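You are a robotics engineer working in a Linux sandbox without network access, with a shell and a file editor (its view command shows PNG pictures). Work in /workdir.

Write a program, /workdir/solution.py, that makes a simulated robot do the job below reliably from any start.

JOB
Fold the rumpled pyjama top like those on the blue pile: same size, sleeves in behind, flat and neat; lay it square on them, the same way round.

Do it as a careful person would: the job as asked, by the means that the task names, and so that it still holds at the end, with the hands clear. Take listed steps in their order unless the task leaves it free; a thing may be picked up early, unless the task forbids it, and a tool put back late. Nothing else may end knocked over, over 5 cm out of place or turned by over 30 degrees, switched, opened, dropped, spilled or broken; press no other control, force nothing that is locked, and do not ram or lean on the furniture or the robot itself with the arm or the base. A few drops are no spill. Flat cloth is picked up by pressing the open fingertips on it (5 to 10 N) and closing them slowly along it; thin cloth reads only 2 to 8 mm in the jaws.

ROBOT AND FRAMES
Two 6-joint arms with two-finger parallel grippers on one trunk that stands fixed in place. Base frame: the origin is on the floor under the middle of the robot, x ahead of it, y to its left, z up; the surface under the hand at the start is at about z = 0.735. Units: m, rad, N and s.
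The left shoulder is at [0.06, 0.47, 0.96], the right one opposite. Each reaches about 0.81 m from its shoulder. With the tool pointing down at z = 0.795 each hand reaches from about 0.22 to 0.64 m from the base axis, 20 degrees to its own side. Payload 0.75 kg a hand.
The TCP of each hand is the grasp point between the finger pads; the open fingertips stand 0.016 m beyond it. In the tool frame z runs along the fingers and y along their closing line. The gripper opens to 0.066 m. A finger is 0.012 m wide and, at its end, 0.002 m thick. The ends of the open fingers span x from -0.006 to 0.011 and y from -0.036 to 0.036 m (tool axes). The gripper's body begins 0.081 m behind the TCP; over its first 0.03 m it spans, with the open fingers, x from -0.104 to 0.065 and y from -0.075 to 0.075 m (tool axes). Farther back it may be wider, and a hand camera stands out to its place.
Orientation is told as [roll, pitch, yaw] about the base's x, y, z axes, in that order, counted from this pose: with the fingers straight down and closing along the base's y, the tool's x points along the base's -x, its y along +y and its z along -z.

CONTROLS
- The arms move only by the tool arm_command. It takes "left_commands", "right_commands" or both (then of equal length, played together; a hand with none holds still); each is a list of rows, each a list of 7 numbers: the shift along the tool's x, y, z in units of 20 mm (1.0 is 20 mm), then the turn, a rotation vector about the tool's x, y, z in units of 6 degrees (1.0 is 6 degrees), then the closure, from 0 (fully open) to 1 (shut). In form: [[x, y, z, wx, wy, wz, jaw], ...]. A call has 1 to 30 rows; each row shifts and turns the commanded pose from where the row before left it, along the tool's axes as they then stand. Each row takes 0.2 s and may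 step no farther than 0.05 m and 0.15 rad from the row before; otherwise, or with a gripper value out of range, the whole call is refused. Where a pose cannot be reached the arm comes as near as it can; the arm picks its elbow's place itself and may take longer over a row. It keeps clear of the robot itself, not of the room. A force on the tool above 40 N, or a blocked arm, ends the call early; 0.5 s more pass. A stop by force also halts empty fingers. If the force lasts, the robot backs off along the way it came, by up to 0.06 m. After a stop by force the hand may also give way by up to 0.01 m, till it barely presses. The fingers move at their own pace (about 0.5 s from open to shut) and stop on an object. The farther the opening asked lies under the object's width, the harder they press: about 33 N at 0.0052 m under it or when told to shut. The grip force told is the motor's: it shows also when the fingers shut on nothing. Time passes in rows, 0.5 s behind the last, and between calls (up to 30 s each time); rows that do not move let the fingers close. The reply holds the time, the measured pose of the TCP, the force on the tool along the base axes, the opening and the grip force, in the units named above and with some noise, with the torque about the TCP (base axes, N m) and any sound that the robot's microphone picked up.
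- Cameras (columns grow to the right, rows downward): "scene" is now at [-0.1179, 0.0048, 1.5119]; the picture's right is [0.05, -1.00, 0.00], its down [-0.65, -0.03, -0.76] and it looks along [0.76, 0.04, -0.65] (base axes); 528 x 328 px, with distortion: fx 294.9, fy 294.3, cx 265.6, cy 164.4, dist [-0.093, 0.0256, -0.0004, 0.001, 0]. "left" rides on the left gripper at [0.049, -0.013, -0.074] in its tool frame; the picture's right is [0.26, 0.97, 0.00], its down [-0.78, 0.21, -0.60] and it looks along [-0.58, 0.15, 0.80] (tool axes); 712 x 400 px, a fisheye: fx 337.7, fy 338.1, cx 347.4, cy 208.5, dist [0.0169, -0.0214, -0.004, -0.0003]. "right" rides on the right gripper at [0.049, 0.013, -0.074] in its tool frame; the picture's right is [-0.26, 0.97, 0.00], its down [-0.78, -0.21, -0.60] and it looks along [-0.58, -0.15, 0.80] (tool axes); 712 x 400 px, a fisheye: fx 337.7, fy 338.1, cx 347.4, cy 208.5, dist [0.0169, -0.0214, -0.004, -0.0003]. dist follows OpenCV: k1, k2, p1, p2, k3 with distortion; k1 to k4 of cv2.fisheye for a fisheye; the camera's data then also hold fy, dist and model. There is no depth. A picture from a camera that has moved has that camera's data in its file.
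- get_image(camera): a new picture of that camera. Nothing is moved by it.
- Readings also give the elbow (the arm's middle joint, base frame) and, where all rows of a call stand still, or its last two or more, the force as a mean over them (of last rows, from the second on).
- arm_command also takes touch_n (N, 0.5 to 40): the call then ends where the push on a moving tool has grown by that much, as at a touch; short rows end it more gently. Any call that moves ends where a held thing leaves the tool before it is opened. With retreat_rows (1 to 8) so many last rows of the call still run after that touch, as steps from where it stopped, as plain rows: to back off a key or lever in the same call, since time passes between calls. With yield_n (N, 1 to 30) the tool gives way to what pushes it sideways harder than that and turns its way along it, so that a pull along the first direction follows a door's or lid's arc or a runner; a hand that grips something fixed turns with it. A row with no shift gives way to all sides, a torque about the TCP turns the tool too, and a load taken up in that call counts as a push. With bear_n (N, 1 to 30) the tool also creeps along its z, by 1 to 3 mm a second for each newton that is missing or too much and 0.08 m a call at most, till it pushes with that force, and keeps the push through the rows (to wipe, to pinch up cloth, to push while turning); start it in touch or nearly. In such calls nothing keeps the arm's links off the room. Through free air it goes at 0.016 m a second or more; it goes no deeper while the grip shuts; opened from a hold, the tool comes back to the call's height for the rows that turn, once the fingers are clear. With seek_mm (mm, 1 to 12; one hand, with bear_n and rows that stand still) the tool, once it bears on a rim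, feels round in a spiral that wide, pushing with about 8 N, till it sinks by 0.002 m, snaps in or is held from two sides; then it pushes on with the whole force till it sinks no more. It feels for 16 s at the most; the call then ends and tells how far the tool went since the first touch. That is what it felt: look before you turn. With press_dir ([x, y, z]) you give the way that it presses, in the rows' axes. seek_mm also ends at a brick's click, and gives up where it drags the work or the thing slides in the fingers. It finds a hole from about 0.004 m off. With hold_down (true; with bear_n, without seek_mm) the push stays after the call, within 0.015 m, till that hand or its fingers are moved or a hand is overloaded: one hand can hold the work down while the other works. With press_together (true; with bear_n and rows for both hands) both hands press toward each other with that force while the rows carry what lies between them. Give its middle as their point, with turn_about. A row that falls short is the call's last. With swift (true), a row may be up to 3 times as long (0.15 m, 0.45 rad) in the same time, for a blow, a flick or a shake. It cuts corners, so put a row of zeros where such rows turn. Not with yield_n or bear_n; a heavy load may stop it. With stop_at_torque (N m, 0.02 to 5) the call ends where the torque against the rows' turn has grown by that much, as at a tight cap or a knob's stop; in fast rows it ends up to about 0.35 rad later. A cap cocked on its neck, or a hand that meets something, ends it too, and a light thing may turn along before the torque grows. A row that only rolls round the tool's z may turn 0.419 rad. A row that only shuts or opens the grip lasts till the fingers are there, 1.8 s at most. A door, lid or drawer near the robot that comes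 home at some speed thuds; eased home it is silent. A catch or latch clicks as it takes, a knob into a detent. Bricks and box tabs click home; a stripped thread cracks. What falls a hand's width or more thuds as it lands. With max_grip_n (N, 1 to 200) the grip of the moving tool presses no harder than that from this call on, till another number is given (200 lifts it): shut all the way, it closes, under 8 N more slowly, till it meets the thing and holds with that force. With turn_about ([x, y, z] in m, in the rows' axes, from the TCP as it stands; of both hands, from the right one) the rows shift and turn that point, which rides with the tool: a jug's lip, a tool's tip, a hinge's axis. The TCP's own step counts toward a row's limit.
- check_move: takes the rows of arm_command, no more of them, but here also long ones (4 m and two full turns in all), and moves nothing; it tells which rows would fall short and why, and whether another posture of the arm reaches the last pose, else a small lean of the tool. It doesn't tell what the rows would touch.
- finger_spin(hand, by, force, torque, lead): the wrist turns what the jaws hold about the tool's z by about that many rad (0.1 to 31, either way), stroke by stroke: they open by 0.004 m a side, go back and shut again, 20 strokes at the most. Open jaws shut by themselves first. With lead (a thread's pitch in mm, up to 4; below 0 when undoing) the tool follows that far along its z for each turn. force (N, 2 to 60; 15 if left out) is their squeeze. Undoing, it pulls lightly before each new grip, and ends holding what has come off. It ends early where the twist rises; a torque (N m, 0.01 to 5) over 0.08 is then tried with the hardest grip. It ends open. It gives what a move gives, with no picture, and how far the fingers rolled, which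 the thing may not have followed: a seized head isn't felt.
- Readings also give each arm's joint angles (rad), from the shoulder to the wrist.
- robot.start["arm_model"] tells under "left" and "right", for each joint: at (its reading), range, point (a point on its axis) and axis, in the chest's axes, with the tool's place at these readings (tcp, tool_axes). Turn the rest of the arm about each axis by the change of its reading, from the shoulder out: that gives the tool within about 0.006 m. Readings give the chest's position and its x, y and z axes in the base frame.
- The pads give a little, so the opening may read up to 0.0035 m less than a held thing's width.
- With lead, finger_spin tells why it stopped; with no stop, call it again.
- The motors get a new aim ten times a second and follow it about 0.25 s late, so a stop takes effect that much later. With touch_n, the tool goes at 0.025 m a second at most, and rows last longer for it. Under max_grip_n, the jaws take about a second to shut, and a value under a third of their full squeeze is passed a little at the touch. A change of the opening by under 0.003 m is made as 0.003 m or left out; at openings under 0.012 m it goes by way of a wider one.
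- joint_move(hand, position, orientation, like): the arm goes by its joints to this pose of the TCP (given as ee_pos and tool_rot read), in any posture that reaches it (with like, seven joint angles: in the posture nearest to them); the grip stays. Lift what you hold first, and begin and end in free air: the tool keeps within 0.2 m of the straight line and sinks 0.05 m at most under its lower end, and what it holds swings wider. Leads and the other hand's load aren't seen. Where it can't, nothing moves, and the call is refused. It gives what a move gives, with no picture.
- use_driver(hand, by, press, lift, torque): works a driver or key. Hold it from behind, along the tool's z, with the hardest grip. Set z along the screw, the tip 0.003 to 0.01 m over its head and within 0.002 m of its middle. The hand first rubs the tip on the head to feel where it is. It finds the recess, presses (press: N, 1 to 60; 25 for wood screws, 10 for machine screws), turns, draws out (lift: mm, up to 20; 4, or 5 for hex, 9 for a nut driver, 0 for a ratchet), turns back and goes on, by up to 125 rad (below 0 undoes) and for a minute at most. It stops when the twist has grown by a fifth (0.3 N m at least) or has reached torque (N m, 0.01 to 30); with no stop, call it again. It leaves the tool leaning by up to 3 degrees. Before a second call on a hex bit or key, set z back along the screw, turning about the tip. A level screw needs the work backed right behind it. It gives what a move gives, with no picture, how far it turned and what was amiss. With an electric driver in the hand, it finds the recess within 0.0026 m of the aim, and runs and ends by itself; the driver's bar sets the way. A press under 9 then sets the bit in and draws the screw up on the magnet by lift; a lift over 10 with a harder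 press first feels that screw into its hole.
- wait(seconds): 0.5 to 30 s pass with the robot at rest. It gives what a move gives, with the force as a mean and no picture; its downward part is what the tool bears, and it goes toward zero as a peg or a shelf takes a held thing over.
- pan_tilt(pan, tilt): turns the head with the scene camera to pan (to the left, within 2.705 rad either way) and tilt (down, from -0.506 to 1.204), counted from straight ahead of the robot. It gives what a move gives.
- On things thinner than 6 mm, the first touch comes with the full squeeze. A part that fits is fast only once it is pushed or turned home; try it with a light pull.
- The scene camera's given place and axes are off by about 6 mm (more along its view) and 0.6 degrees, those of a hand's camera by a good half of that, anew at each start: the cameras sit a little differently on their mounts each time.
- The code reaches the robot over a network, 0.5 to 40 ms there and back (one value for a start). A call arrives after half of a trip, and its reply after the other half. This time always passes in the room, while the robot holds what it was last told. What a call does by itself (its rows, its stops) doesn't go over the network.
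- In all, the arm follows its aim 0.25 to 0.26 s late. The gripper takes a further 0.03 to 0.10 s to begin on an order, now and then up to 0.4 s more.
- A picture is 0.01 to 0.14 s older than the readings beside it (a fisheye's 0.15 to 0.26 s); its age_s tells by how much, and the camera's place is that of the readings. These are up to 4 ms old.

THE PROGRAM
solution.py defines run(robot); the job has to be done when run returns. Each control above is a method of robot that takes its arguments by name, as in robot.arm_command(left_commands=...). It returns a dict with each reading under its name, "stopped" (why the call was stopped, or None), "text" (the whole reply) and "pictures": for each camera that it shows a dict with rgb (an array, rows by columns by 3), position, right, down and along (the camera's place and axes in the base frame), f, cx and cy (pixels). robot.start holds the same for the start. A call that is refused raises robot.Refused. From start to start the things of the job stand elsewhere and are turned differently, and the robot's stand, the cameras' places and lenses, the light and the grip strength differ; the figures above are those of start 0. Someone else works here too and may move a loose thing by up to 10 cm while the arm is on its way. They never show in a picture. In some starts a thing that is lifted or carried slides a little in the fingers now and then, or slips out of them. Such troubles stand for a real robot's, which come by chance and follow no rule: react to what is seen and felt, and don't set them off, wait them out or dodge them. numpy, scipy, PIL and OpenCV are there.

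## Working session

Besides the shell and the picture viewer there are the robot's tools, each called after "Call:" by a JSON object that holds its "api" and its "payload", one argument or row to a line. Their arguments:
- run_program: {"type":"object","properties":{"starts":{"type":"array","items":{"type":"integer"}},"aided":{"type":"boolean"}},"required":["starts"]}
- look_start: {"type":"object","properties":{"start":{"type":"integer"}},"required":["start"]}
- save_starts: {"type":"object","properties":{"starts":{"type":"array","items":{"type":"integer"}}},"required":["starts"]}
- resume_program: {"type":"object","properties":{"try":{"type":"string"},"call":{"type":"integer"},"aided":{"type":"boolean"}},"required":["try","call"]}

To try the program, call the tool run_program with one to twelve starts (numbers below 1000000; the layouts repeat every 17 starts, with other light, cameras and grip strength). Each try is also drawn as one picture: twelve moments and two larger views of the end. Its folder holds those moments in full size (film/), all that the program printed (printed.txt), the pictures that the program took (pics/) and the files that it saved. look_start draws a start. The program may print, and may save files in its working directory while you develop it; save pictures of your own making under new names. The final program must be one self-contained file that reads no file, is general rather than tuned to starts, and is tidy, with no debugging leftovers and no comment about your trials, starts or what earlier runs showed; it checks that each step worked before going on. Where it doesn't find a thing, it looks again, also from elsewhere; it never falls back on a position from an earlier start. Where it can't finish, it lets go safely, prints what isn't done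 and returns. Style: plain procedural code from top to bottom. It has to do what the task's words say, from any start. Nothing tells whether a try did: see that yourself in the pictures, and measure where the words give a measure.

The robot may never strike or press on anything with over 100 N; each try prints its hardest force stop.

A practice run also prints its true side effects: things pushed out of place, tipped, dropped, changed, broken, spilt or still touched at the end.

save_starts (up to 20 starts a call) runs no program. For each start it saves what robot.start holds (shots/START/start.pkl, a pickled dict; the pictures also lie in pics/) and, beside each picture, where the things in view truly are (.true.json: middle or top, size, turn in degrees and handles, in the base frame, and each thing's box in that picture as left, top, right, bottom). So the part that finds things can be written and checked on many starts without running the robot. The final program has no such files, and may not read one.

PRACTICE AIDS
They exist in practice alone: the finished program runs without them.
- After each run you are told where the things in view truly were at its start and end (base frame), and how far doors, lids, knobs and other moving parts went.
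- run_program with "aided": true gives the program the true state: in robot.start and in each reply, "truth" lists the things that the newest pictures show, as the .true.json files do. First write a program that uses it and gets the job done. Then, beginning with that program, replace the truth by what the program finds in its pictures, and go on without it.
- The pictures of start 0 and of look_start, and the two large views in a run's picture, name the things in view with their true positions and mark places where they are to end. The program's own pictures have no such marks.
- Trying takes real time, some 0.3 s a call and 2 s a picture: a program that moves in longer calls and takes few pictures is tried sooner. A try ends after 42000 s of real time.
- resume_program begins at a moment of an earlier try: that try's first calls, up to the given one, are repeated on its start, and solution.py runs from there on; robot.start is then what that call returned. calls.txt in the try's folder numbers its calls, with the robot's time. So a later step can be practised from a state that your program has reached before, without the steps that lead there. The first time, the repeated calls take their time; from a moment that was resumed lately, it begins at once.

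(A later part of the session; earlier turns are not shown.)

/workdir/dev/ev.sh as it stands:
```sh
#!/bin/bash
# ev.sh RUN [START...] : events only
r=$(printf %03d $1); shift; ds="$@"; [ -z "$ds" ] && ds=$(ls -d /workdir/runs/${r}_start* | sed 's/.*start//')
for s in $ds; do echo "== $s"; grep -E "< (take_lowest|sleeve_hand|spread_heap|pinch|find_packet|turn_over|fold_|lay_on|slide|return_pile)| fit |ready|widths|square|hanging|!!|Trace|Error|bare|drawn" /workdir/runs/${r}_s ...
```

View /workdir/pics/a.png

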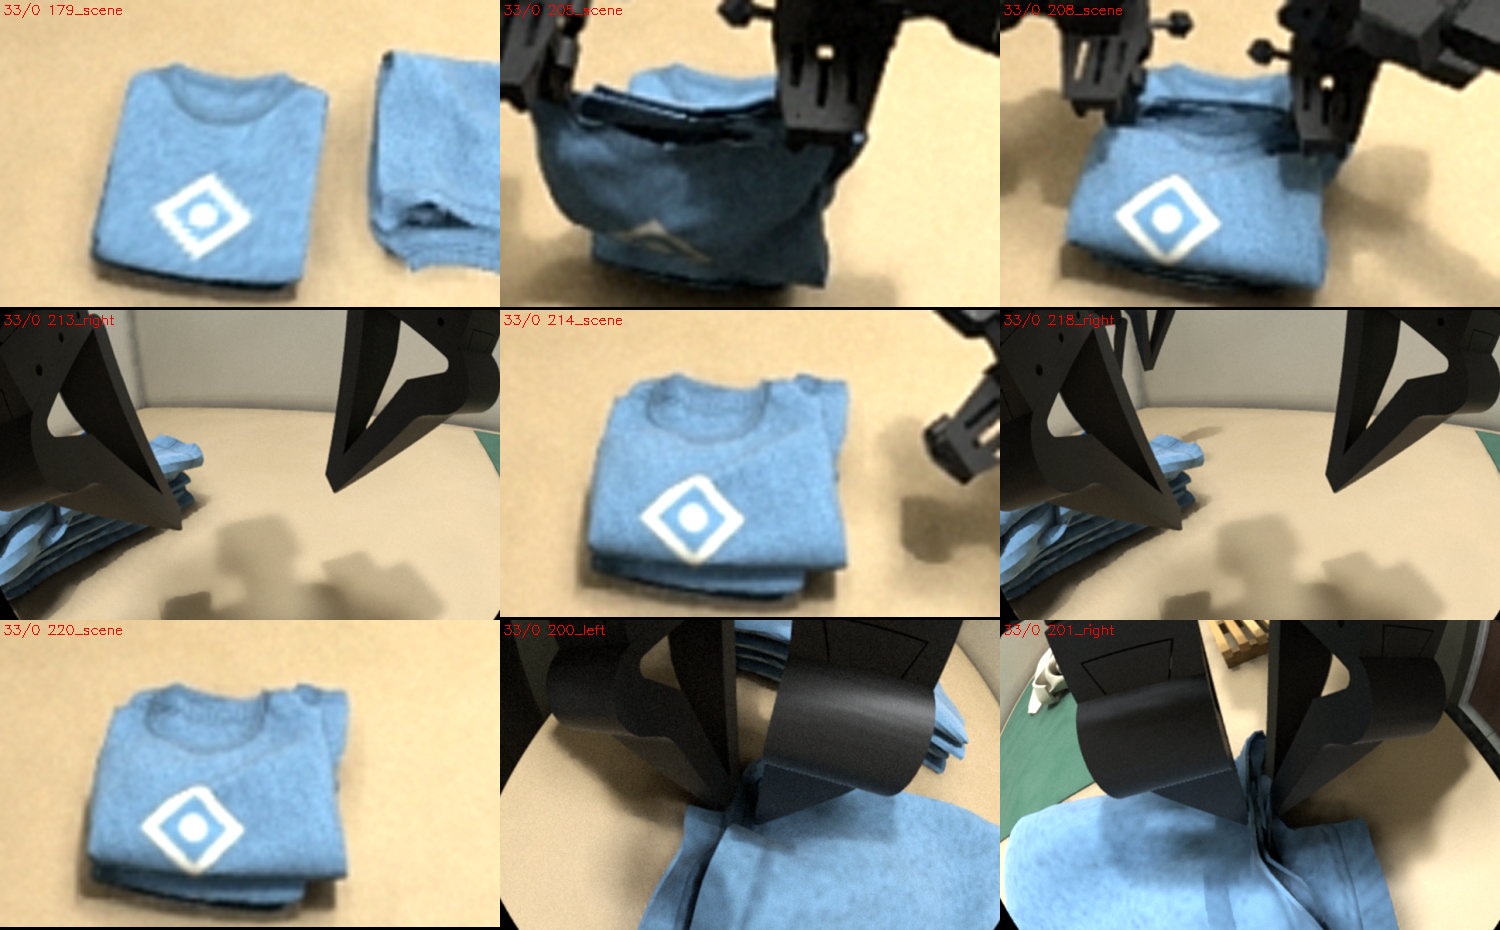

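View /workdir/runs/033_start0/film.png

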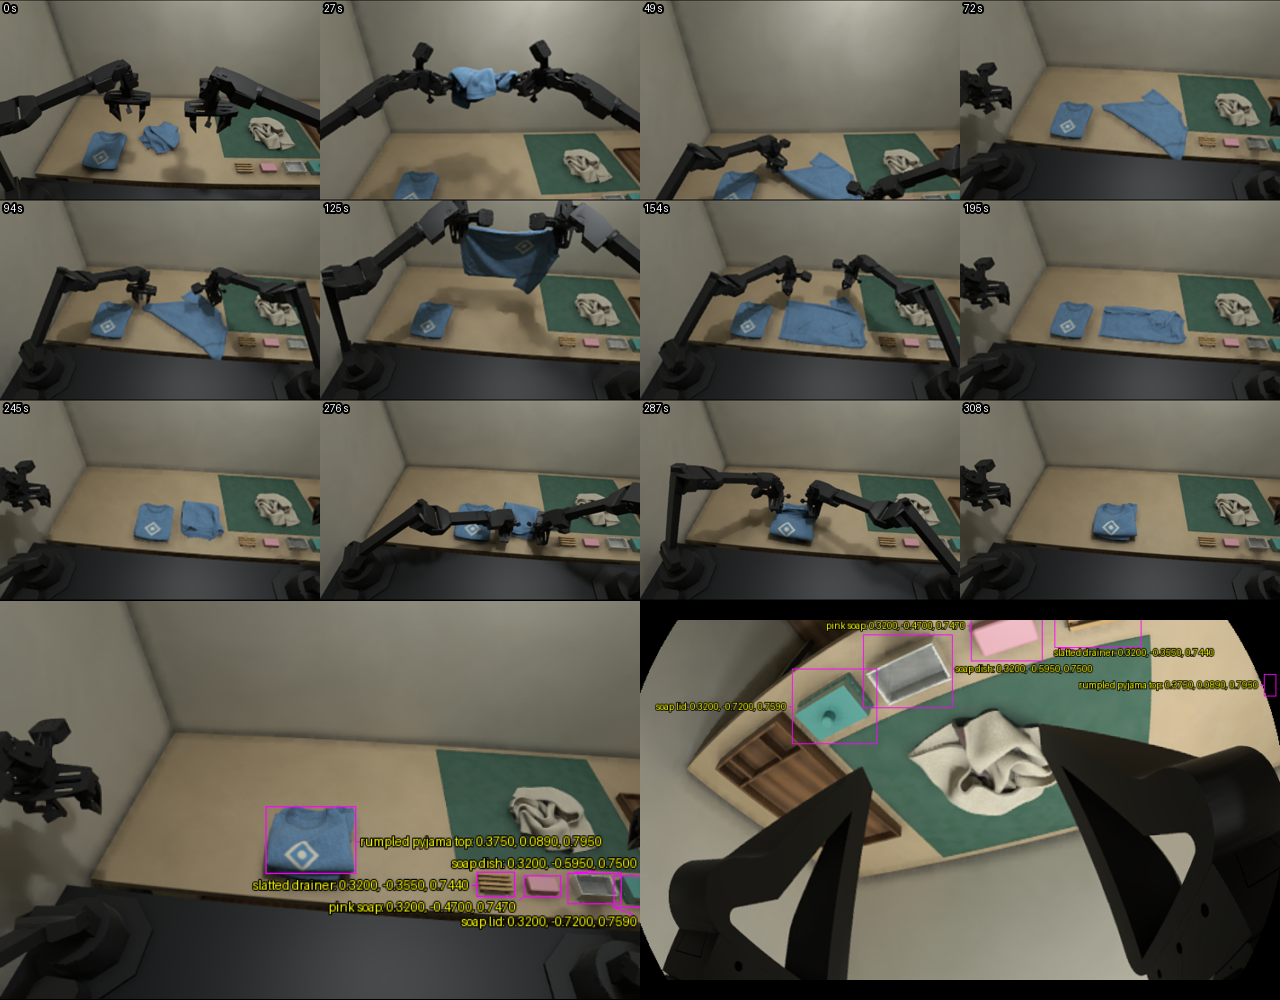

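```bash
cd /workdir/dev; cat sv.py tst.py fits.py; ./ev.sh 32 | tr '|' '\n' | cut -c1-150
```

```text
# sv.py RUN START[:from:to] ... : top views of all survey pictures (hands parked), with truth corners
exec(open('/workdir/dev/tst.py').read())
ims=[]; r=int(sys.argv[1]); cell=float(os.environ.get('CELL',0.002)); X=eval(os.environ.get('X','(0.22,0.76)')); Y=eval(os.environ.get('Y','(-0.38,0.26)'))
for arg in sys.argv[2:]:
    s,*rng=arg.split(':'); a,b=(float(rng[0]),float(rng[1])) if rng else (0,1e9)
    run=f'/workdir/runs/{r:03d}_start{s}'; st=pickle.load(open(run+'/state.pkl','rb')); L=open(run+'/log.txt').read().split('\n')
    for i,l in enumerate(L[:-1]):
        m=re.search(r"^ *([\d.]+).*pic \['(\w+_scene)'\](.*)",l)
        if not m or not a<=float(m.group(1))<=b or not re.search(r'\d (pile \{|square)',L[i+1]): continue
        nums=[float(x) for x in re.findall(r'-?\d+\.?\d*',m.group(3).split('pile')[0])]
        im=top_view(remounted(load(f'{run}/pics/{m.group(2)}.png'),st['mount']),np.array(nums[:15]).reshape(5,3) if len(nums)>=15 else None,x=X,y=Y,cell=cell,z=float(os.environ.get('ZZ',0.74)))
        cv2.putText(im,f'{s} t{float(m.group(1)):.0f} #{m.group(2)[:3]}',(3,14),0,0.5,(255,0,0)); ims.append(im)
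sheet(ims,int(os.environ.get('COLS',6)))
import sys, json, glob, pickle, numpy as np, cv2
from PIL import Image
np.set_printoptions(precision=3, suppress=True, linewidth=200)
for _f in sorted(glob.glob('/workdir/dev/p[0-9]_*.py')): exec(compile(open(_f).read(), _f, 'exec'))
def load(f):
    pic = {k: (np.array(v) if isinstance(v, list) else v) for k, v in json.load(open(f[:-4] + '.json')).items()}
    pic['rgb'] = np.array(Image.open(f).convert('RGB'))
    pic['camera'] = f[:-4].split('_')[-1]; pic['given'] = dict(pic)
    return pic
def setup(start):
    st = pickle.load(open(f'/workdir/shots/{start}/start.pkl', 'rb'))
    state.update(cast={}, mount=np.zeros(6), sightings=[])
    P = {}
    for c, p in st['pictures'].items():
        P[c] = dict(p, camera=c); learn_table_colour(P[c])
    return P
def sheet(ims, cols, name='a'):
    h, w = max(i.shape[0] for i in ims), max(i.shape[1] for i in ims)
    W = np.zeros((h * ((len(ims) + cols - 1) // cols), w * cols, 3), np.uint8)
    for k, i in enumerate(ims): W[h * (k // cols):h * (k // cols) + i.shape[0], w * (k % cols):w * (k % cols) + i.shape[1]] = i
    Image.fromarray(W).save(f'/workdir/pics/{name}.png'); print(W.shape)
def outline(img, m, col=(255, 0, 0)):
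    img = np.ascontiguousarray(img).astype(np.uint8)
    cv2.drawContours(img, cv2.findContours(m.astype(np.uint8), cv2.RETR_LIST, cv2.CHAIN_APPROX_NONE)[0], -1, col, 1)
    return img
import re, os
def pics_of(run):
    """[(name, truth 5x3 or None)] from a run's log"""
    out = []
    for l in open(run + '/log.txt'):
        m = re.search(r"pic \['(\w+)'\](.*)", l)
        if m:
            nums = [float(x) for x in re.findall(r'-?\d+\.?\d*', m.group(2))]
            out.append((m.group(1), np.array(nums[:15]).reshape(5, 3) if len(nums) >= 15 else None))
    return out
def setup_run(run):
    state.update(cast={}, mount=np.zeros(6), sightings=[])
    for c in ('scene', 'left', 'right'): learn_table_colour(load(f'{run}/pics/000_{c}.png'))
COL = [(255,0,0),(255,128,0),(0,255,0),(255,255,0),(255,0,255)]
def marked(pic, T, gain=1.0):
    im = np.clip(pic['rgb'] * gain, 0, 255).astype(np.uint8).copy()
    if T is not None:
        for k, q in enumerate(project(pic, T)): cv2.circle(im, tuple(int(v) for v in q), 2 if pic['camera'] == 'scene' else 5, COL[k], -1)
    return im
def top_view(pic, T=None, z=0.74, x=(0.2, 0.8), y=(-0.4, 0.3), cell=0.00125):
    g = np.stack(np.meshgrid(np.arange(x[1], x[0], -cell), np.arange(y[1], y[0], -cell), [z], indexing='ij'), -1)[:, :, 0]
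    im = sample(pic, pic['rgb'], g); im = np.clip(im * min(2.2, 200 / np.percentile(im, 85)), 0, 255).astype(np.uint8)
    if T is not None:
        for k, q in enumerate(T): cv2.circle(im, (int((y[1] - q[1]) / cell), int((x[1] - q[0]) / cell)), 3, COL[k], -1)
    return im
def map_image(pic, z=0.738, points=None):
    im = sample(pic, pic['rgb'], map_points(z) if points is None else points)
    return np.clip(im * min(2.5, 200 / np.percentile(im, 88)), 0, 255).astype(np.uint8)
def cellxy(p): return np.round((np.asarray(p)[..., ::-1] - MAP_XY[0, 0, ::-1]) / CELL).astype(np.int32)
def draw_fit(im, fit, folded=(), col=(255, 0, 0)):
    cv2.polylines(im, [cellxy(on_top(fit, [(s * a, b) for s in (1, -1) for (a, b), _ in half_shape(s, folded)[::s]]))], True, col, 1)
def upright(im, text=''):
    im = np.ascontiguousarray(im[::-1, ::-1][50:, 130:520])
    for k, t in enumerate(text.split('\n')): cv2.putText(im, t, (3, 13 + 14 * k), 0, 0.42, (0, 0, 0))
    return im
def shows(fit): return f"{fit['score']:.2f} s{fit['scale'].round(2)}\n" + '\n'.join(' '.join(f"{n[:3]}{fit['shows'].get((n, s), 0):.1f}" for n in ('neck', 'shoulder', 'sleeve', 'side', 'hem')) for s in (1, -1))

def view_of(run, name, z=0.738):
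    state.update(pickle.load(open(run + '/state.pkl', 'rb')))
    pic = remounted(load(f'{run}/pics/{name}.png'), state['mount'])
    mask, blue = cloth_map(pic, z); hidden = pile_shadow(pic, state['pile'], z, 0.012)
    mask = largest(ndimage.binary_opening(mask & ~hidden, np.ones((3, 3))))
    return dict(pic=pic, mask=mask, print=print_map(mask, blue), hidden=hidden, z=z)
# fits.py RUN START:t0:t1 ... : surveys with the fit drawn (folded from env FOLD or guessed from the log)
exec(open('/workdir/dev/tst.py').read())
def note(*a): pass
ims=[]; r=int(sys.argv[1])
for arg in sys.argv[2:]:
    s,*rng=arg.split(':'); a,b=(float(rng[0]),float(rng[1])) if rng else (0,1e9)
    run=f'/workdir/runs/{r:03d}_start{s}'; L=open(run+'/log.txt').read().split('\n'); name=None; n=0
    for i,l in enumerate(L[:-1]):
        m=re.search(r"^ *([\d.]+).*pic \['(\w+_scene)'\](.*)",l)
        if m: name=m.group(2); t=float(m.group(1)); nums=[float(x) for x in re.findall(r'-?\d+\.?\d*',m.group(3).split('pile')[0])]
        m=re.search(r"^ *[\d.]+ +\d+ pile .*array\(\[(.*)\]\).*float64\((.*)\)",l)
        if m: pile=dict(centre=np.array([float(x) for x in m.group(1).split(',')]),angle=float(m.group(2)))
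        if '< spread_heap' in l: n=0
        if '< turn_over' in l and 'True' in l[-8:]: n=1
        if not re.search(r'^ *[\d.]+ +\d+ fit ',l) or not a<=t<=b: continue
        folded=(-1,1) if 'widths' in L[i+1] else (-1,) if n else ()
        state.update(pickle.load(open(run+'/state.pkl','rb'))); state.update(pile=pile,stacked=False)
        pic=remounted(load(f'{run}/pics/{name}.png'),state['mount']); z=0.738
        mask,blue=cloth_map(pic,z); mask=largest(ndimage.binary_opening(mask&~pile_shadow(pic,pile,z,0.012),np.ones((3,3))))
        fit=fit_top(mask,folded,-np.pi/2+0.3*(not n))
        im=map_image(pic); P,_,_=outline_samples(folded)
        for q in cellxy(on_top(fit,fit.get('points',P))): im[q[1],q[0]]=(255,0,0)
        if len(nums)>=15:
            for k,q in enumerate(np.array(nums[:15]).reshape(5,3)): cv2.circle(im,tuple(int(v) for v in cellxy(q[:2])),2,COL[k],-1)
        im=np.ascontiguousarray(im[::-1,::-1][70:355,200:520])
        for k,x in enumerate((f'{s} t{t:.0f} '+shows(fit)).split('\n')): cv2.putText(im,x,(3,11+12*k),0,0.38,(0,0,0))
        ims.append(im)
sheet(ims,int(os.environ.get('COLS',5)))
== 0
25 tl=0.253
40 tl=0.415
43 hanging 0.3160377358490566 [0.484 -0.156] 320.6977998321272
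56 fit 0.51 [0.429 -0.265] -78 [1.011 1.004] hem-1:0.0 hem1:0.1 nec-1:0.9 sid-1:0.0 sid1:0.9 sle-1:0.3 sle1:0.9
56 ready F up F
68 pinch=F
68 turn_over=F
72 fit 0.56 [0.435 -0.254] -78 [1.013 0.986] hem-1:0.0 hem1:0.2 sid-1:0.0 sle-1:0.3
72 ready F up F
84 pinch=F
84 turn_over=F
88 fit 0.58 [0.439 -0.251] -78 [1.014 0.976] hem-1:0.0 hem1:0.3 sid-1:0.0 sle-1:0.3
88 ready F up F
112 fit 0.79 [0.367 -0.27 ] -96 [1.018 0.991] sho-1:0.8 sid-1:0.8
112 ready T up T
141 fit 0.96 [0.367 -0.251] -93 [0.991 0.988] hem1:0.9 sid1:0.9
141 ready T up F
154 pinch=F
154 fold_side=F
157 fit 0.93 [0.368 -0.25 ] -93 [0.993 0.987] hem1:0.9 sid1:0.9 sle1:0.9
157 ready T up F
169 pinch=F
169 fold_side=F
173 fit 0.97 [0.369 -0.25 ] -92 [0.992 0.986]
173 ready T up F
194 fit 0.90 [0.399 -0.246] -91 [1.018 0.988] nec1:0.9
194 widths [0.188 0.194 0.198 0.2 0.19 ]
209 drawn [0.022 0.138] {'left': array([0.505, -0.061]), 'right': array([0.358, -0.068])}
219 find_packet={centre:[0.445 -0.028], angle:-1.798, size:[0.211 0.208], fill:0.960}
223 bare 0 1434
233 find_packet={centre:[0.439 -0.137], angle:3.139, size:[0.218 0.198], fill:0.967}
235 bare 13 1376
244 find_packet={centre:[0.439 -0.136], angle:3.157, size:[0.218 0.199], fill:0.967}
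254 bare 0 1366
271 square [0.307 0.1 ] [0.336 0.102] 0.00037999999999999997
275 bare 0 1161
283 return_pile=F

== 13
24 tl=0.264
43 tl=0.422
46 hanging 0.32547169811320753 [0.461 -0.169] 316.92848662302754
58 fit 0.57 [0.484 -0.256] -70 [1.019 0.983] hem-1:0.0 hem1:0.3 nec-1:0.9 sid-1:0.0 sle-1:0.6 sle1:0.9
58 ready F up F
82 fit 0.66 [0.367 -0.296] -96 [1.014 1.01 ] nec-1:0.9 sho-1:0.8 sid-1:0.6 sle1:0.8
82 ready F up T
95 pinch=F
95 turn_over=F
99 fit 0.66 [0.378 -0.301] -94 [1.01 1.009] nec-1:0.7 sho-1:0.6 sid-1:0.6 sle1:0.9
99 ready F up T
123 fit 0.92 [0.364 -0.266] -93 [1.006 1.003]
123 ready T up F
144 fit 0.96 [0.387 -0.263] -93 [1.011 0.996] hem-1:0.9
144 widths [0.186 0.188 0.19 0.194 0.188]
153 !! right hand out of reach, approached as far as the arm can: row 7 (row 7: joint 2 at its end (1 is at the shoulder); short b
156 drawn [0.011 0.152] {'left': array([0.476, -0.06 ]), 'right': array([0.331, -0.061])}
165 find_packet={centre:[0.409 -0.006], angle:-1.707, size:[0.213 0.196], fill:0.965}
170 bare 0 1525
179 find_packet={centre:[0.435 -0.145], angle:3.069, size:[0.217 0.193], fill:0.975}
182 bare 0 1336
192 find_packet={centre:[0.435 -0.145], angle:3.087, size:[0.217 0.194], fill:0.974}
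201 bare 40 1438
218 square None [0.326 0.097] 0.000168
222 bare 0 1270
231 return_pile=T

== 2
29 tl=0.169
46 tl=0.378
61 tl=0.435
64 hanging 0.5188679245283019 [0.491 0.1 ] 42.82421026997128
78 spread_heap=F
109 tl=0.331
127 tl=0.414
129 hanging 0.419811320754717 [0.483 -0.142] 323.73833924626797
141 fit 0.29 [0.514 -0.137] -42 [0.988 1.016] hem-1:0.0 hem1:0.0 sid-1:0.0 sid1:0.0 sle-1:0.8 sle1:0.1
141 return_pile=T

== 5
29 tl=0.238
45 tl=0.414
55 spread_heap=F
83 tl=0.246
121 tl=None
130 spread_heap=F
134 return_pile=T

== 7
25 tl=0.223
54 tl=0.431
57 hanging 0.3867924528301887 [0.073 -0.148] 216.08742077833105
72 tl=0.407
75 hanging 0.3113207547169811 [0.058 -0.161] 213.86683905974766
103 tl=0.441
106 hanging 0.4386792452830189 [0.203 -0.069] 183.8280053500435
122 tl=0.453
125 hanging 0.25943396226415094 [0.36 -0.233] 289.24279855096165
137 fit 0.23 [0.529 -0.095] -39 [1.003 1.028] hem-1:0.0 hem1:0.0 nec1:0.5 sho1:0.0 sid-1:0.0 sid1:0.0 sle-1:0.6 sle1:0.2
137 return_pile=T

== 8
29 tl=0.238
43 tl=0.450
46 hanging 0.30660377358490565 [0.464 -0.166] 313.94114692312127
58 fit 0.67 [0.475 -0.261] -68 [1.019 0.951] hem-1:0.0 hem1:0.3 sid-1:0.0
58 ready F up F
81 fit 0.77 [0.358 -0.277] -95 [1.016 0.99 ] sho-1:0.8 sid-1:0.9
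81 ready T up T
105 fit 0.89 [0.365 -0.26 ] -91 [0.984 0.998] hem-1:0.8 sid1:0.9 sle1:0.8
105 ready T up F
117 pinch=F
117 fold_side=F
120 fit 0.88 [0.362 -0.256] -93 [0.991 1.003] hem-1:0.9 sid1:0.9 sle1:0.6
120 ready F up F
148 fit 0.91 [0.356 -0.255] -91 [0.981 1.003] sle1:0.8
148 ready T up T
171 fit 0.90 [0.369 -0.264] -90 [0.992 1. ] sid1:0.9 sle1:0.8
171 ready T up F
196 fit 0.99 [0.393 -0.258] -89 [1.005 1.003]
196 widths [0.188 0.18 0.188 0.19 0.194]
209 drawn [-0.004 0.154] {'left': array([0.47 , -0.053]), 'right': array([0.322, -0.066])}
218 find_packet={centre:[0.399 -0.012], angle:-1.636, size:[0.213 0.203], fill:0.968}
223 bare 0 1353
232 find_packet={centre:[0.432 -0.15 ], angle:3.139, size:[0.216 0.2 ], fill:0.966}
235 bare 0 1277
244 find_packet={centre:[0.432 -0.15 ], angle:3.122, size:[0.215 0.202], fill:0.966}
254 bare 0 1354
286 square [0.339 0.106] [0.335 0.097] 0.0
290 bare 0 1158
299 return_pile=T
```

```bash
cd /workdir/dev; X="(0.22,0.58)" Y="(-0.32,0.22)" CELL=0.0014 COLS=4 python3 sv.py 32 0:170:235 13:120:180 8:170:235
```

```text
(774, 1544, 3)
```

View /workdir/pics/a.png

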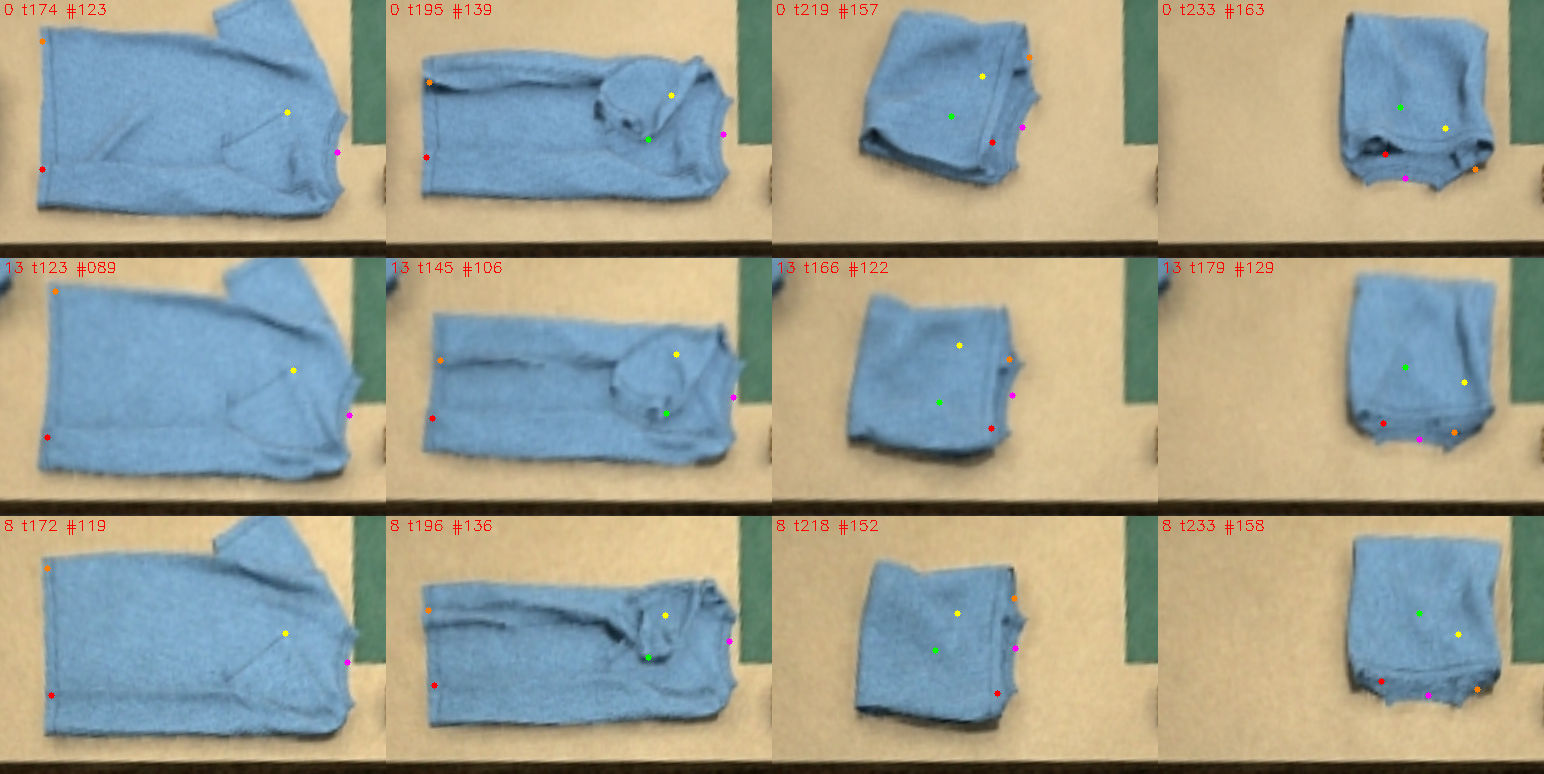

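```bash
cd /workdir/dev; for s in 0 13 8; do grep -n -B22 "< fold_side.*True" ../runs/032_start$s/log.txt | tail -22 | cut -c1-330 | grep -v find_again; echo; done
```

```text
157- 173.7   882   #103 pic ['123_scene'] [[0.342, 0.161, 0.741], [0.522, 0.16, 0.737], [0.599, -0.174, 0.745], [0.422, -0.182, 0.741]] [0.367, -0.253, 0.737] 0.74 pile (0.391, 0.321, 0.766, -3.0) (0.401, 0.321, 0.745, -5.0)
158- 173.7   882 pile {'score': np.float32(1.162277), 'centre': array([0.376, 0.316]), 'angle': np.float64(0.0)}
159- 173.7   883 fit 0.97 [ 0.369 -0.25 ] -92 [0.992 0.986] hem-1:1.0 hem1:1.0 nec-1:1.0 nec1:1.0 sho-1:1.0 sho1:1.0 sid-1:1.0 sid1:1.0 sle1:1.0 lane [-0.272  0.222] mount [-0.007  0.005 -0.004 -0.001 -0.002 -0.001]
160- 173.7   883 ready True up False
161- 173.7   883 radius {'left': np.float64(0.02379729424315152), 'right': np.float64(0.09647392340454991)}
162- 178.3   885   #104 17  l[0.527 0.139 0.791] e[-1.  2. -5.] F[ 6. -3.  5.] w49.9 q4=0.0 r[ 0.595 -0.172  0.792] e[-1. -7. -4.] F[1. 0. 4.] w49.9 q4=0.2
163- 178.3   886   #105 pic ['125_left'] [[0.342, 0.161, 0.741], [0.522, 0.16, 0.737], [0.599, -0.174, 0.745], [0.422, -0.182, 0.741]] [0.367, -0.253, 0.737] 0.74
165- 178.3   887   #106 pic ['126_right'] [[0.342, 0.161, 0.741], [0.522, 0.16, 0.737], [0.599, -0.174, 0.745], [0.422, -0.182, 0.741]] [0.367, -0.253, 0.737] 0.74
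167- 179.5   887   #107 2  l[0.53  0.137 0.771] e[1. 1. 3.] F[-21.  16.   4.] w49.9 q4=0.0 r[ 0.601 -0.16   0.771] e[2. 1. 3.] F[-22. -12.   3.] w49.9 q4=0.2
168- 183.2   929   #108 13  l[0.533 0.134 0.753] e[  3.  -2. -17.] F[-16.  11.  10.] w4.5 q4=0.0 r[ 0.606 -0.152  0.758] e[  6.   8. -12.] F[-19.  -9.  10.] w3.2 q4=0.2
169- 183.2   929 < pinch ({left:{spot:[0.533 0.137], yaw:-1.613, lean:[-0.  0.], out:[ 0.999 -0.042], dip:0.000, opening:0.050, cost:0.000, inner:[0.503 0.14 ], offset:[ 0.002 -> True
170- 187.0   977   #109 15  l[0.458 0.141 0.759] e[  0.   4. -10.] F[ 4. -3.  6.] w3.8 q4=-0.7 r[ 0.388 -0.137  0.757] e[  1.   1. -13.] F[0. 0. 4.] w3.2 q4=-0.9
171- 187.8   988   #110 1  l[0.46  0.137 0.772] e[ 2. -1.  3.] F[-1.  2. -6.] w3.8 q4=-0.7 r[ 0.387 -0.137  0.77 ] e[-1.  1.  1.] F[ 6.  9. -7.] w3.2 q4=-0.8
172- 187.8   989   #111 pic ['132_scene'] [[0.36, 0.163, 0.742], [0.466, 0.154, 0.763], [0.391, -0.146, 0.768], [0.445, -0.179, 0.741]] [0.392, -0.252, 0.737] 0.56 pile (0.391, 0.321, 0.766, -3.0) (0.401, 0.321, 0.745, -5.0)
173- 187.8   990   #112 pic ['133_left'] [[0.36, 0.163, 0.742], [0.466, 0.154, 0.763], [0.391, -0.146, 0.768], [0.445, -0.179, 0.741]] [0.392, -0.252, 0.737] 0.56
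174- 187.8   992   #113 pic ['134_right'] [[0.36, 0.163, 0.742], [0.466, 0.154, 0.763], [0.39, -0.146, 0.768], [0.445, -0.179, 0.741]] [0.392, -0.252, 0.737] 0.56
175- 188.9  1001   #114 1  l[0.461 0.136 0.774] e[ 3. -1.  5.] F[-2.  3. -7.] w33.0 q4=-0.7 r[ 0.387 -0.139  0.77 ] e[-1. -0.  0.] F[ 4.  5. -8.] w33.0 q4=-0.8
176- 190.0  1010   #115 3  l[0.435 0.139 0.814] e[1. 0. 1.] F[ 10. -10.  -7.] w33.0 q4=-0.6 r[ 0.365 -0.136  0.814] e[1. 1. 0.] F[ 6. 10. -8.] w33.0 q4=-0.8
177- 190.8  1011   #116 1  l[0.434 0.137 0.855] e[ 0. -2.  2.] F[-0.  3. -8.] w33.0 q4=-0.6 r[ 0.366 -0.134  0.856] e[2. 3. 2.] F[ 0. -1. -8.] w33.0 q4=-0.7
178: 190.8  1011 < fold_side ({pic:<pic>, mask:<(380, 581)>, print:<(380, 581)>, hidden:<(380, 581)>, z:0.738}, {nape:[ 0.369 -0.25 ], angle:-1.613, scale:[0.992 0.986], score:0.9 -> True

104- 123.4   726   #73 pic ['089_scene'] [[0.329, 0.153, 0.74], [0.533, 0.142, 0.737], [0.592, -0.186, 0.74], [0.423, -0.191, 0.746]] [0.36, -0.269, 0.737] 0.75 pile
105- 123.4   726 pile {'score': np.float32(1.3496271), 'centre': array([0.568, 0.312]), 'angle': np.float64(0.5759586531581284)}
106- 123.4   727 fit 0.92 [ 0.364 -0.266] -93 [1.006 1.003] hem-1:1.0 hem1:1.0 nec-1:1.0 nec1:1.0 sho-1:1.0 sho1:1.0 sid-1:1.0 sid1:1.0 sle1:1.0 lane [-0.274  0.17 ] mount [ 0.003 -0.003 -0.002  0.001  0.001 -0.001]
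107- 123.4   727 ready True up False
108- 123.4   727 radius {'left': np.float64(0.03205653189533311), 'right': np.float64(0.10010230319225427)}
109- 128.1   729   #74 17  l[0.529 0.129 0.792] e[-1.  2. -4.] F[ 4. -3.  4.] w51.4 q4=0.0 r[ 0.591 -0.183  0.788] e[-3. -3. -8.] F[3. 2. 4.] w51.4 q4=0.2
110- 128.1   730   #75 pic ['091_left'] [[0.329, 0.153, 0.74], [0.533, 0.142, 0.737], [0.592, -0.186, 0.74], [0.423, -0.191, 0.746]] [0.36, -0.269, 0.737] 0.75
112- 128.1   731   #76 pic ['092_right'] [[0.329, 0.153, 0.74], [0.533, 0.142, 0.737], [0.592, -0.186, 0.74], [0.423, -0.191, 0.746]] [0.36, -0.269, 0.737] 0.75
114- 129.2   732   #77 2  l[0.533 0.124 0.77 ] e[1. 0. 2.] F[-20.  14.   4.] w51.4 q4=0.0 r[ 0.588 -0.183  0.768] e[ 0.  1. -0.] F[6. 2. 3.] w51.4 q4=0.2
115- 132.8   752   #78 13  l[0.536 0.121 0.753] e[  2.  -3. -17.] F[-5.  3. 11.] w4.0 q4=0.0 r[ 0.589 -0.179  0.749] e[  1.   4. -19.] F[-19. -11.  11.] w2.9 q4=0.2
116- 132.8   752 < pinch ({left:{spot:[0.536 0.123], yaw:-1.619, lean:[-0.001 -0.02 ], out:[ 0.999 -0.048], dip:0.000, opening:0.050, cost:0.000, inner:[0.505 0.13 ], offset:[ -> True
117- 136.7   778   #79 16  l[0.443 0.128 0.759] e[ -1.   3. -10.] F[ 3. -3.  4.] w3.6 q4=-0.7 r[ 0.365 -0.162  0.765] e[ 3.  3. -4.] F[2. 3. 4.] w2.9 q4=-0.9
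118- 137.4   784   #80 1  l[0.446 0.123 0.772] e[ 2. -2.  3.] F[-1.  2. -8.] w3.6 q4=-0.7 r[ 0.361 -0.163  0.77 ] e[-1.  2.  1.] F[  6.   8. -10.] w2.9 q4=-0.9
119- 137.4   785   #81 pic ['098_scene'] [[0.355, 0.155, 0.74], [0.445, 0.141, 0.765], [0.368, -0.18, 0.755], [0.445, -0.187, 0.742]] [0.385, -0.267, 0.737] 0.51 pile (0.583, 0.31, 0.766, 32.0) (0.588, 0.315, 0.745, 30.0)
120- 137.4   785   #82 pic ['099_left'] [[0.355, 0.155, 0.74], [0.445, 0.141, 0.765], [0.368, -0.18, 0.755], [0.445, -0.187, 0.742]] [0.385, -0.267, 0.737] 0.51
121- 137.4   786   #83 pic ['100_right'] [[0.355, 0.155, 0.74], [0.445, 0.141, 0.765], [0.367, -0.18, 0.755], [0.445, -0.187, 0.742]] [0.385, -0.267, 0.737] 0.51
122- 139.2   798   #84 1  l[0.447 0.123 0.773] e[ 3. -2.  4.] F[1. 2. 1.] w32.5 q4=-0.7 r[ 0.36  -0.163  0.771] e[-2.  2.  1.] F[ 7.  9. -8.] w32.9 q4=-0.9
123- 140.3   805   #85 3  l[0.422 0.125 0.814] e[ 2. -2.  1.] F[  9. -11.  -7.] w32.5 q4=-0.6 r[ 0.339 -0.161  0.814] e[1. 3. 1.] F[ 6.  9. -7.] w32.9 q4=-0.8
124- 141.1   806   #86 1  l[0.423 0.123 0.855] e[ 3. -4.  2.] F[-1.  1. -8.] w32.5 q4=-0.6 r[ 0.341 -0.159  0.855] e[2. 6. 1.] F[ 1. -2. -8.] w32.9 q4=-0.7
125: 141.1   806 < fold_side ({pic:<pic>, mask:<(380, 581)>, print:<(380, 581)>, hidden:<(380, 581)>, z:0.738}, {nape:[ 0.364 -0.266], angle:-1.619, scale:[1.006 1.003], score:0.9 -> True

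144- 171.5   988   #98 pic ['119_scene'] [[0.329, 0.148, 0.742], [0.507, 0.154, 0.737], [0.596, -0.168, 0.741], [0.416, -0.179, 0.744]] [0.375, -0.267, 0.737] 0.74 pile (0.456, 0.407, 0.766, 0.0) (0.466, 0.41, 0.745, -2.0)
145- 171.5   988 pile {'score': np.float32(1.2426143), 'centre': array([0.436, 0.404]), 'angle': np.float64(0.0)}
146- 171.5   989 fit 0.90 [ 0.369 -0.264] -90 [0.992 1.   ] hem-1:1.0 hem1:1.0 nec-1:1.0 nec1:1.0 sho-1:1.0 sho1:1.0 sid-1:1.0 sid1:0.9 sle1:0.8 lane [-0.276  0.31 ] mount [-0.008 -0.    -0.006 -0.001 -0.002 -0.008]
147- 171.5   989 ready True up False
148- 171.5   989 radius {'left': np.float64(0.01903915002275727), 'right': np.float64(0.09398750026948544)}
149- 176.1   992   #99 17  l[0.503 0.139 0.79 ] e[-4.  4. -6.] F[ 4. -3.  3.] w51.5 q4=0.0 r[ 0.593 -0.171  0.788] e[ 3. -3. -8.] F[4. 3. 5.] w49.5 q4=0.2
150- 176.1   993   #100 pic ['121_left'] [[0.329, 0.148, 0.742], [0.507, 0.154, 0.737], [0.596, -0.168, 0.741], [0.416, -0.179, 0.744]] [0.375, -0.267, 0.737] 0.74
152- 176.1   993   #101 pic ['122_right'] [[0.329, 0.148, 0.742], [0.507, 0.154, 0.737], [0.596, -0.168, 0.741], [0.416, -0.179, 0.744]] [0.375, -0.267, 0.737] 0.74
154- 177.2   994   #102 2  l[0.509 0.137 0.769] e[-0. -3.  1.] F[-18.  12.   4.] w51.5 q4=0.0 r[ 0.589 -0.171  0.767] e[-4.  0. -1.] F[4. 1. 4.] w49.5 q4=0.2
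155- 180.4  1024   #103 13  l[0.514 0.136 0.75 ] e[  5.  -1. -19.] F[-16.  12.  12.] w5.1 q4=0.0 r[ 0.59  -0.165  0.754] e[  1.   5. -14.] F[-20. -10.  10.] w3.5 q4=0.2
156- 180.4  1024 < pinch ({left:{spot:[0.514 0.138], yaw:-1.572, lean:[-0.  0.], out:[ 1.    -0.002], dip:0.000, opening:0.050, cost:0.000, inner:[0.482 0.138], offset:[0.002  -> True
157- 184.2  1063   #104 16  l[0.449 0.142 0.758] e[  0.   7. -11.] F[ 3. -3.  4.] w4.3 q4=-0.7 r[ 0.379 -0.162  0.766] e[ 4. -1. -3.] F[2. 3. 5.] w2.3 q4=-0.9
158- 184.9  1073   #105 1  l[0.451 0.133 0.772] e[ 3. -2.  3.] F[-1.  3. -7.] w3.9 q4=-0.7 r[ 0.374 -0.158  0.769] e[-1.  3. -0.] F[  6.   8. -10.] w2.3 q4=-0.9
159- 184.9  1074   #106 pic ['128_scene'] [[0.343, 0.152, 0.742], [0.454, 0.153, 0.761], [0.383, -0.158, 0.755], [0.44, -0.172, 0.741]] [0.404, -0.261, 0.737] 0.52 pile (0.456, 0.407, 0.766, 0.0) (0.466, 0.41, 0.745, -2.0)
160- 184.9  1075   #107 pic ['129_left'] [[0.343, 0.152, 0.742], [0.454, 0.153, 0.761], [0.383, -0.158, 0.755], [0.44, -0.172, 0.741]] [0.404, -0.261, 0.737] 0.52
161- 184.9  1076   #108 pic ['130_right'] [[0.343, 0.152, 0.742], [0.454, 0.153, 0.761], [0.383, -0.158, 0.755], [0.44, -0.172, 0.741]] [0.404, -0.261, 0.737] 0.52
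162- 190.6  1116   #109 1  l[0.452 0.131 0.774] e[ 4. -4.  5.] F[ 4. -4. -6.] w33.1 q4=-0.7 r[ 0.373 -0.158  0.769] e[-2.  3.  0.] F[ 6.  5. -2.] w33.1 q4=-0.9
163- 191.7  1127   #110 3  l[0.427 0.134 0.813] e[ 2. -3. -0.] F[  9. -11.  -7.] w33.1 q4=-0.7 r[ 0.352 -0.157  0.812] e[ 0.  4. -2.] F[ 6.  8. -8.] w33.1 q4=-0.8
164- 192.5  1128   #111 1  l[0.429 0.133 0.858] e[ 4. -4.  5.] F[-1.  2. -6.] w33.1 q4=-0.6 r[ 0.352 -0.156  0.854] e[ 0.  5. -0.] F[-0.  0. -8.] w33.1 q4=-0.7
165: 192.5  1128 < fold_side ({pic:<pic>, mask:<(380, 581)>, print:<(380, 581)>, hidden:<(380, 581)>, z:0.738}, {nape:[ 0.369 -0.264], angle:-1.572, scale:[0.992 1.   ], score:0.9 -> True
```

```bash
cd /workdir/dev; C="(0.45,-0.06)" H=80 Z=500 COLS=3 python3 two.py 32:0:132,133,134 32:13:98,99,100 32:8:128,129,130
```

```text
(930, 1500, 3)
```

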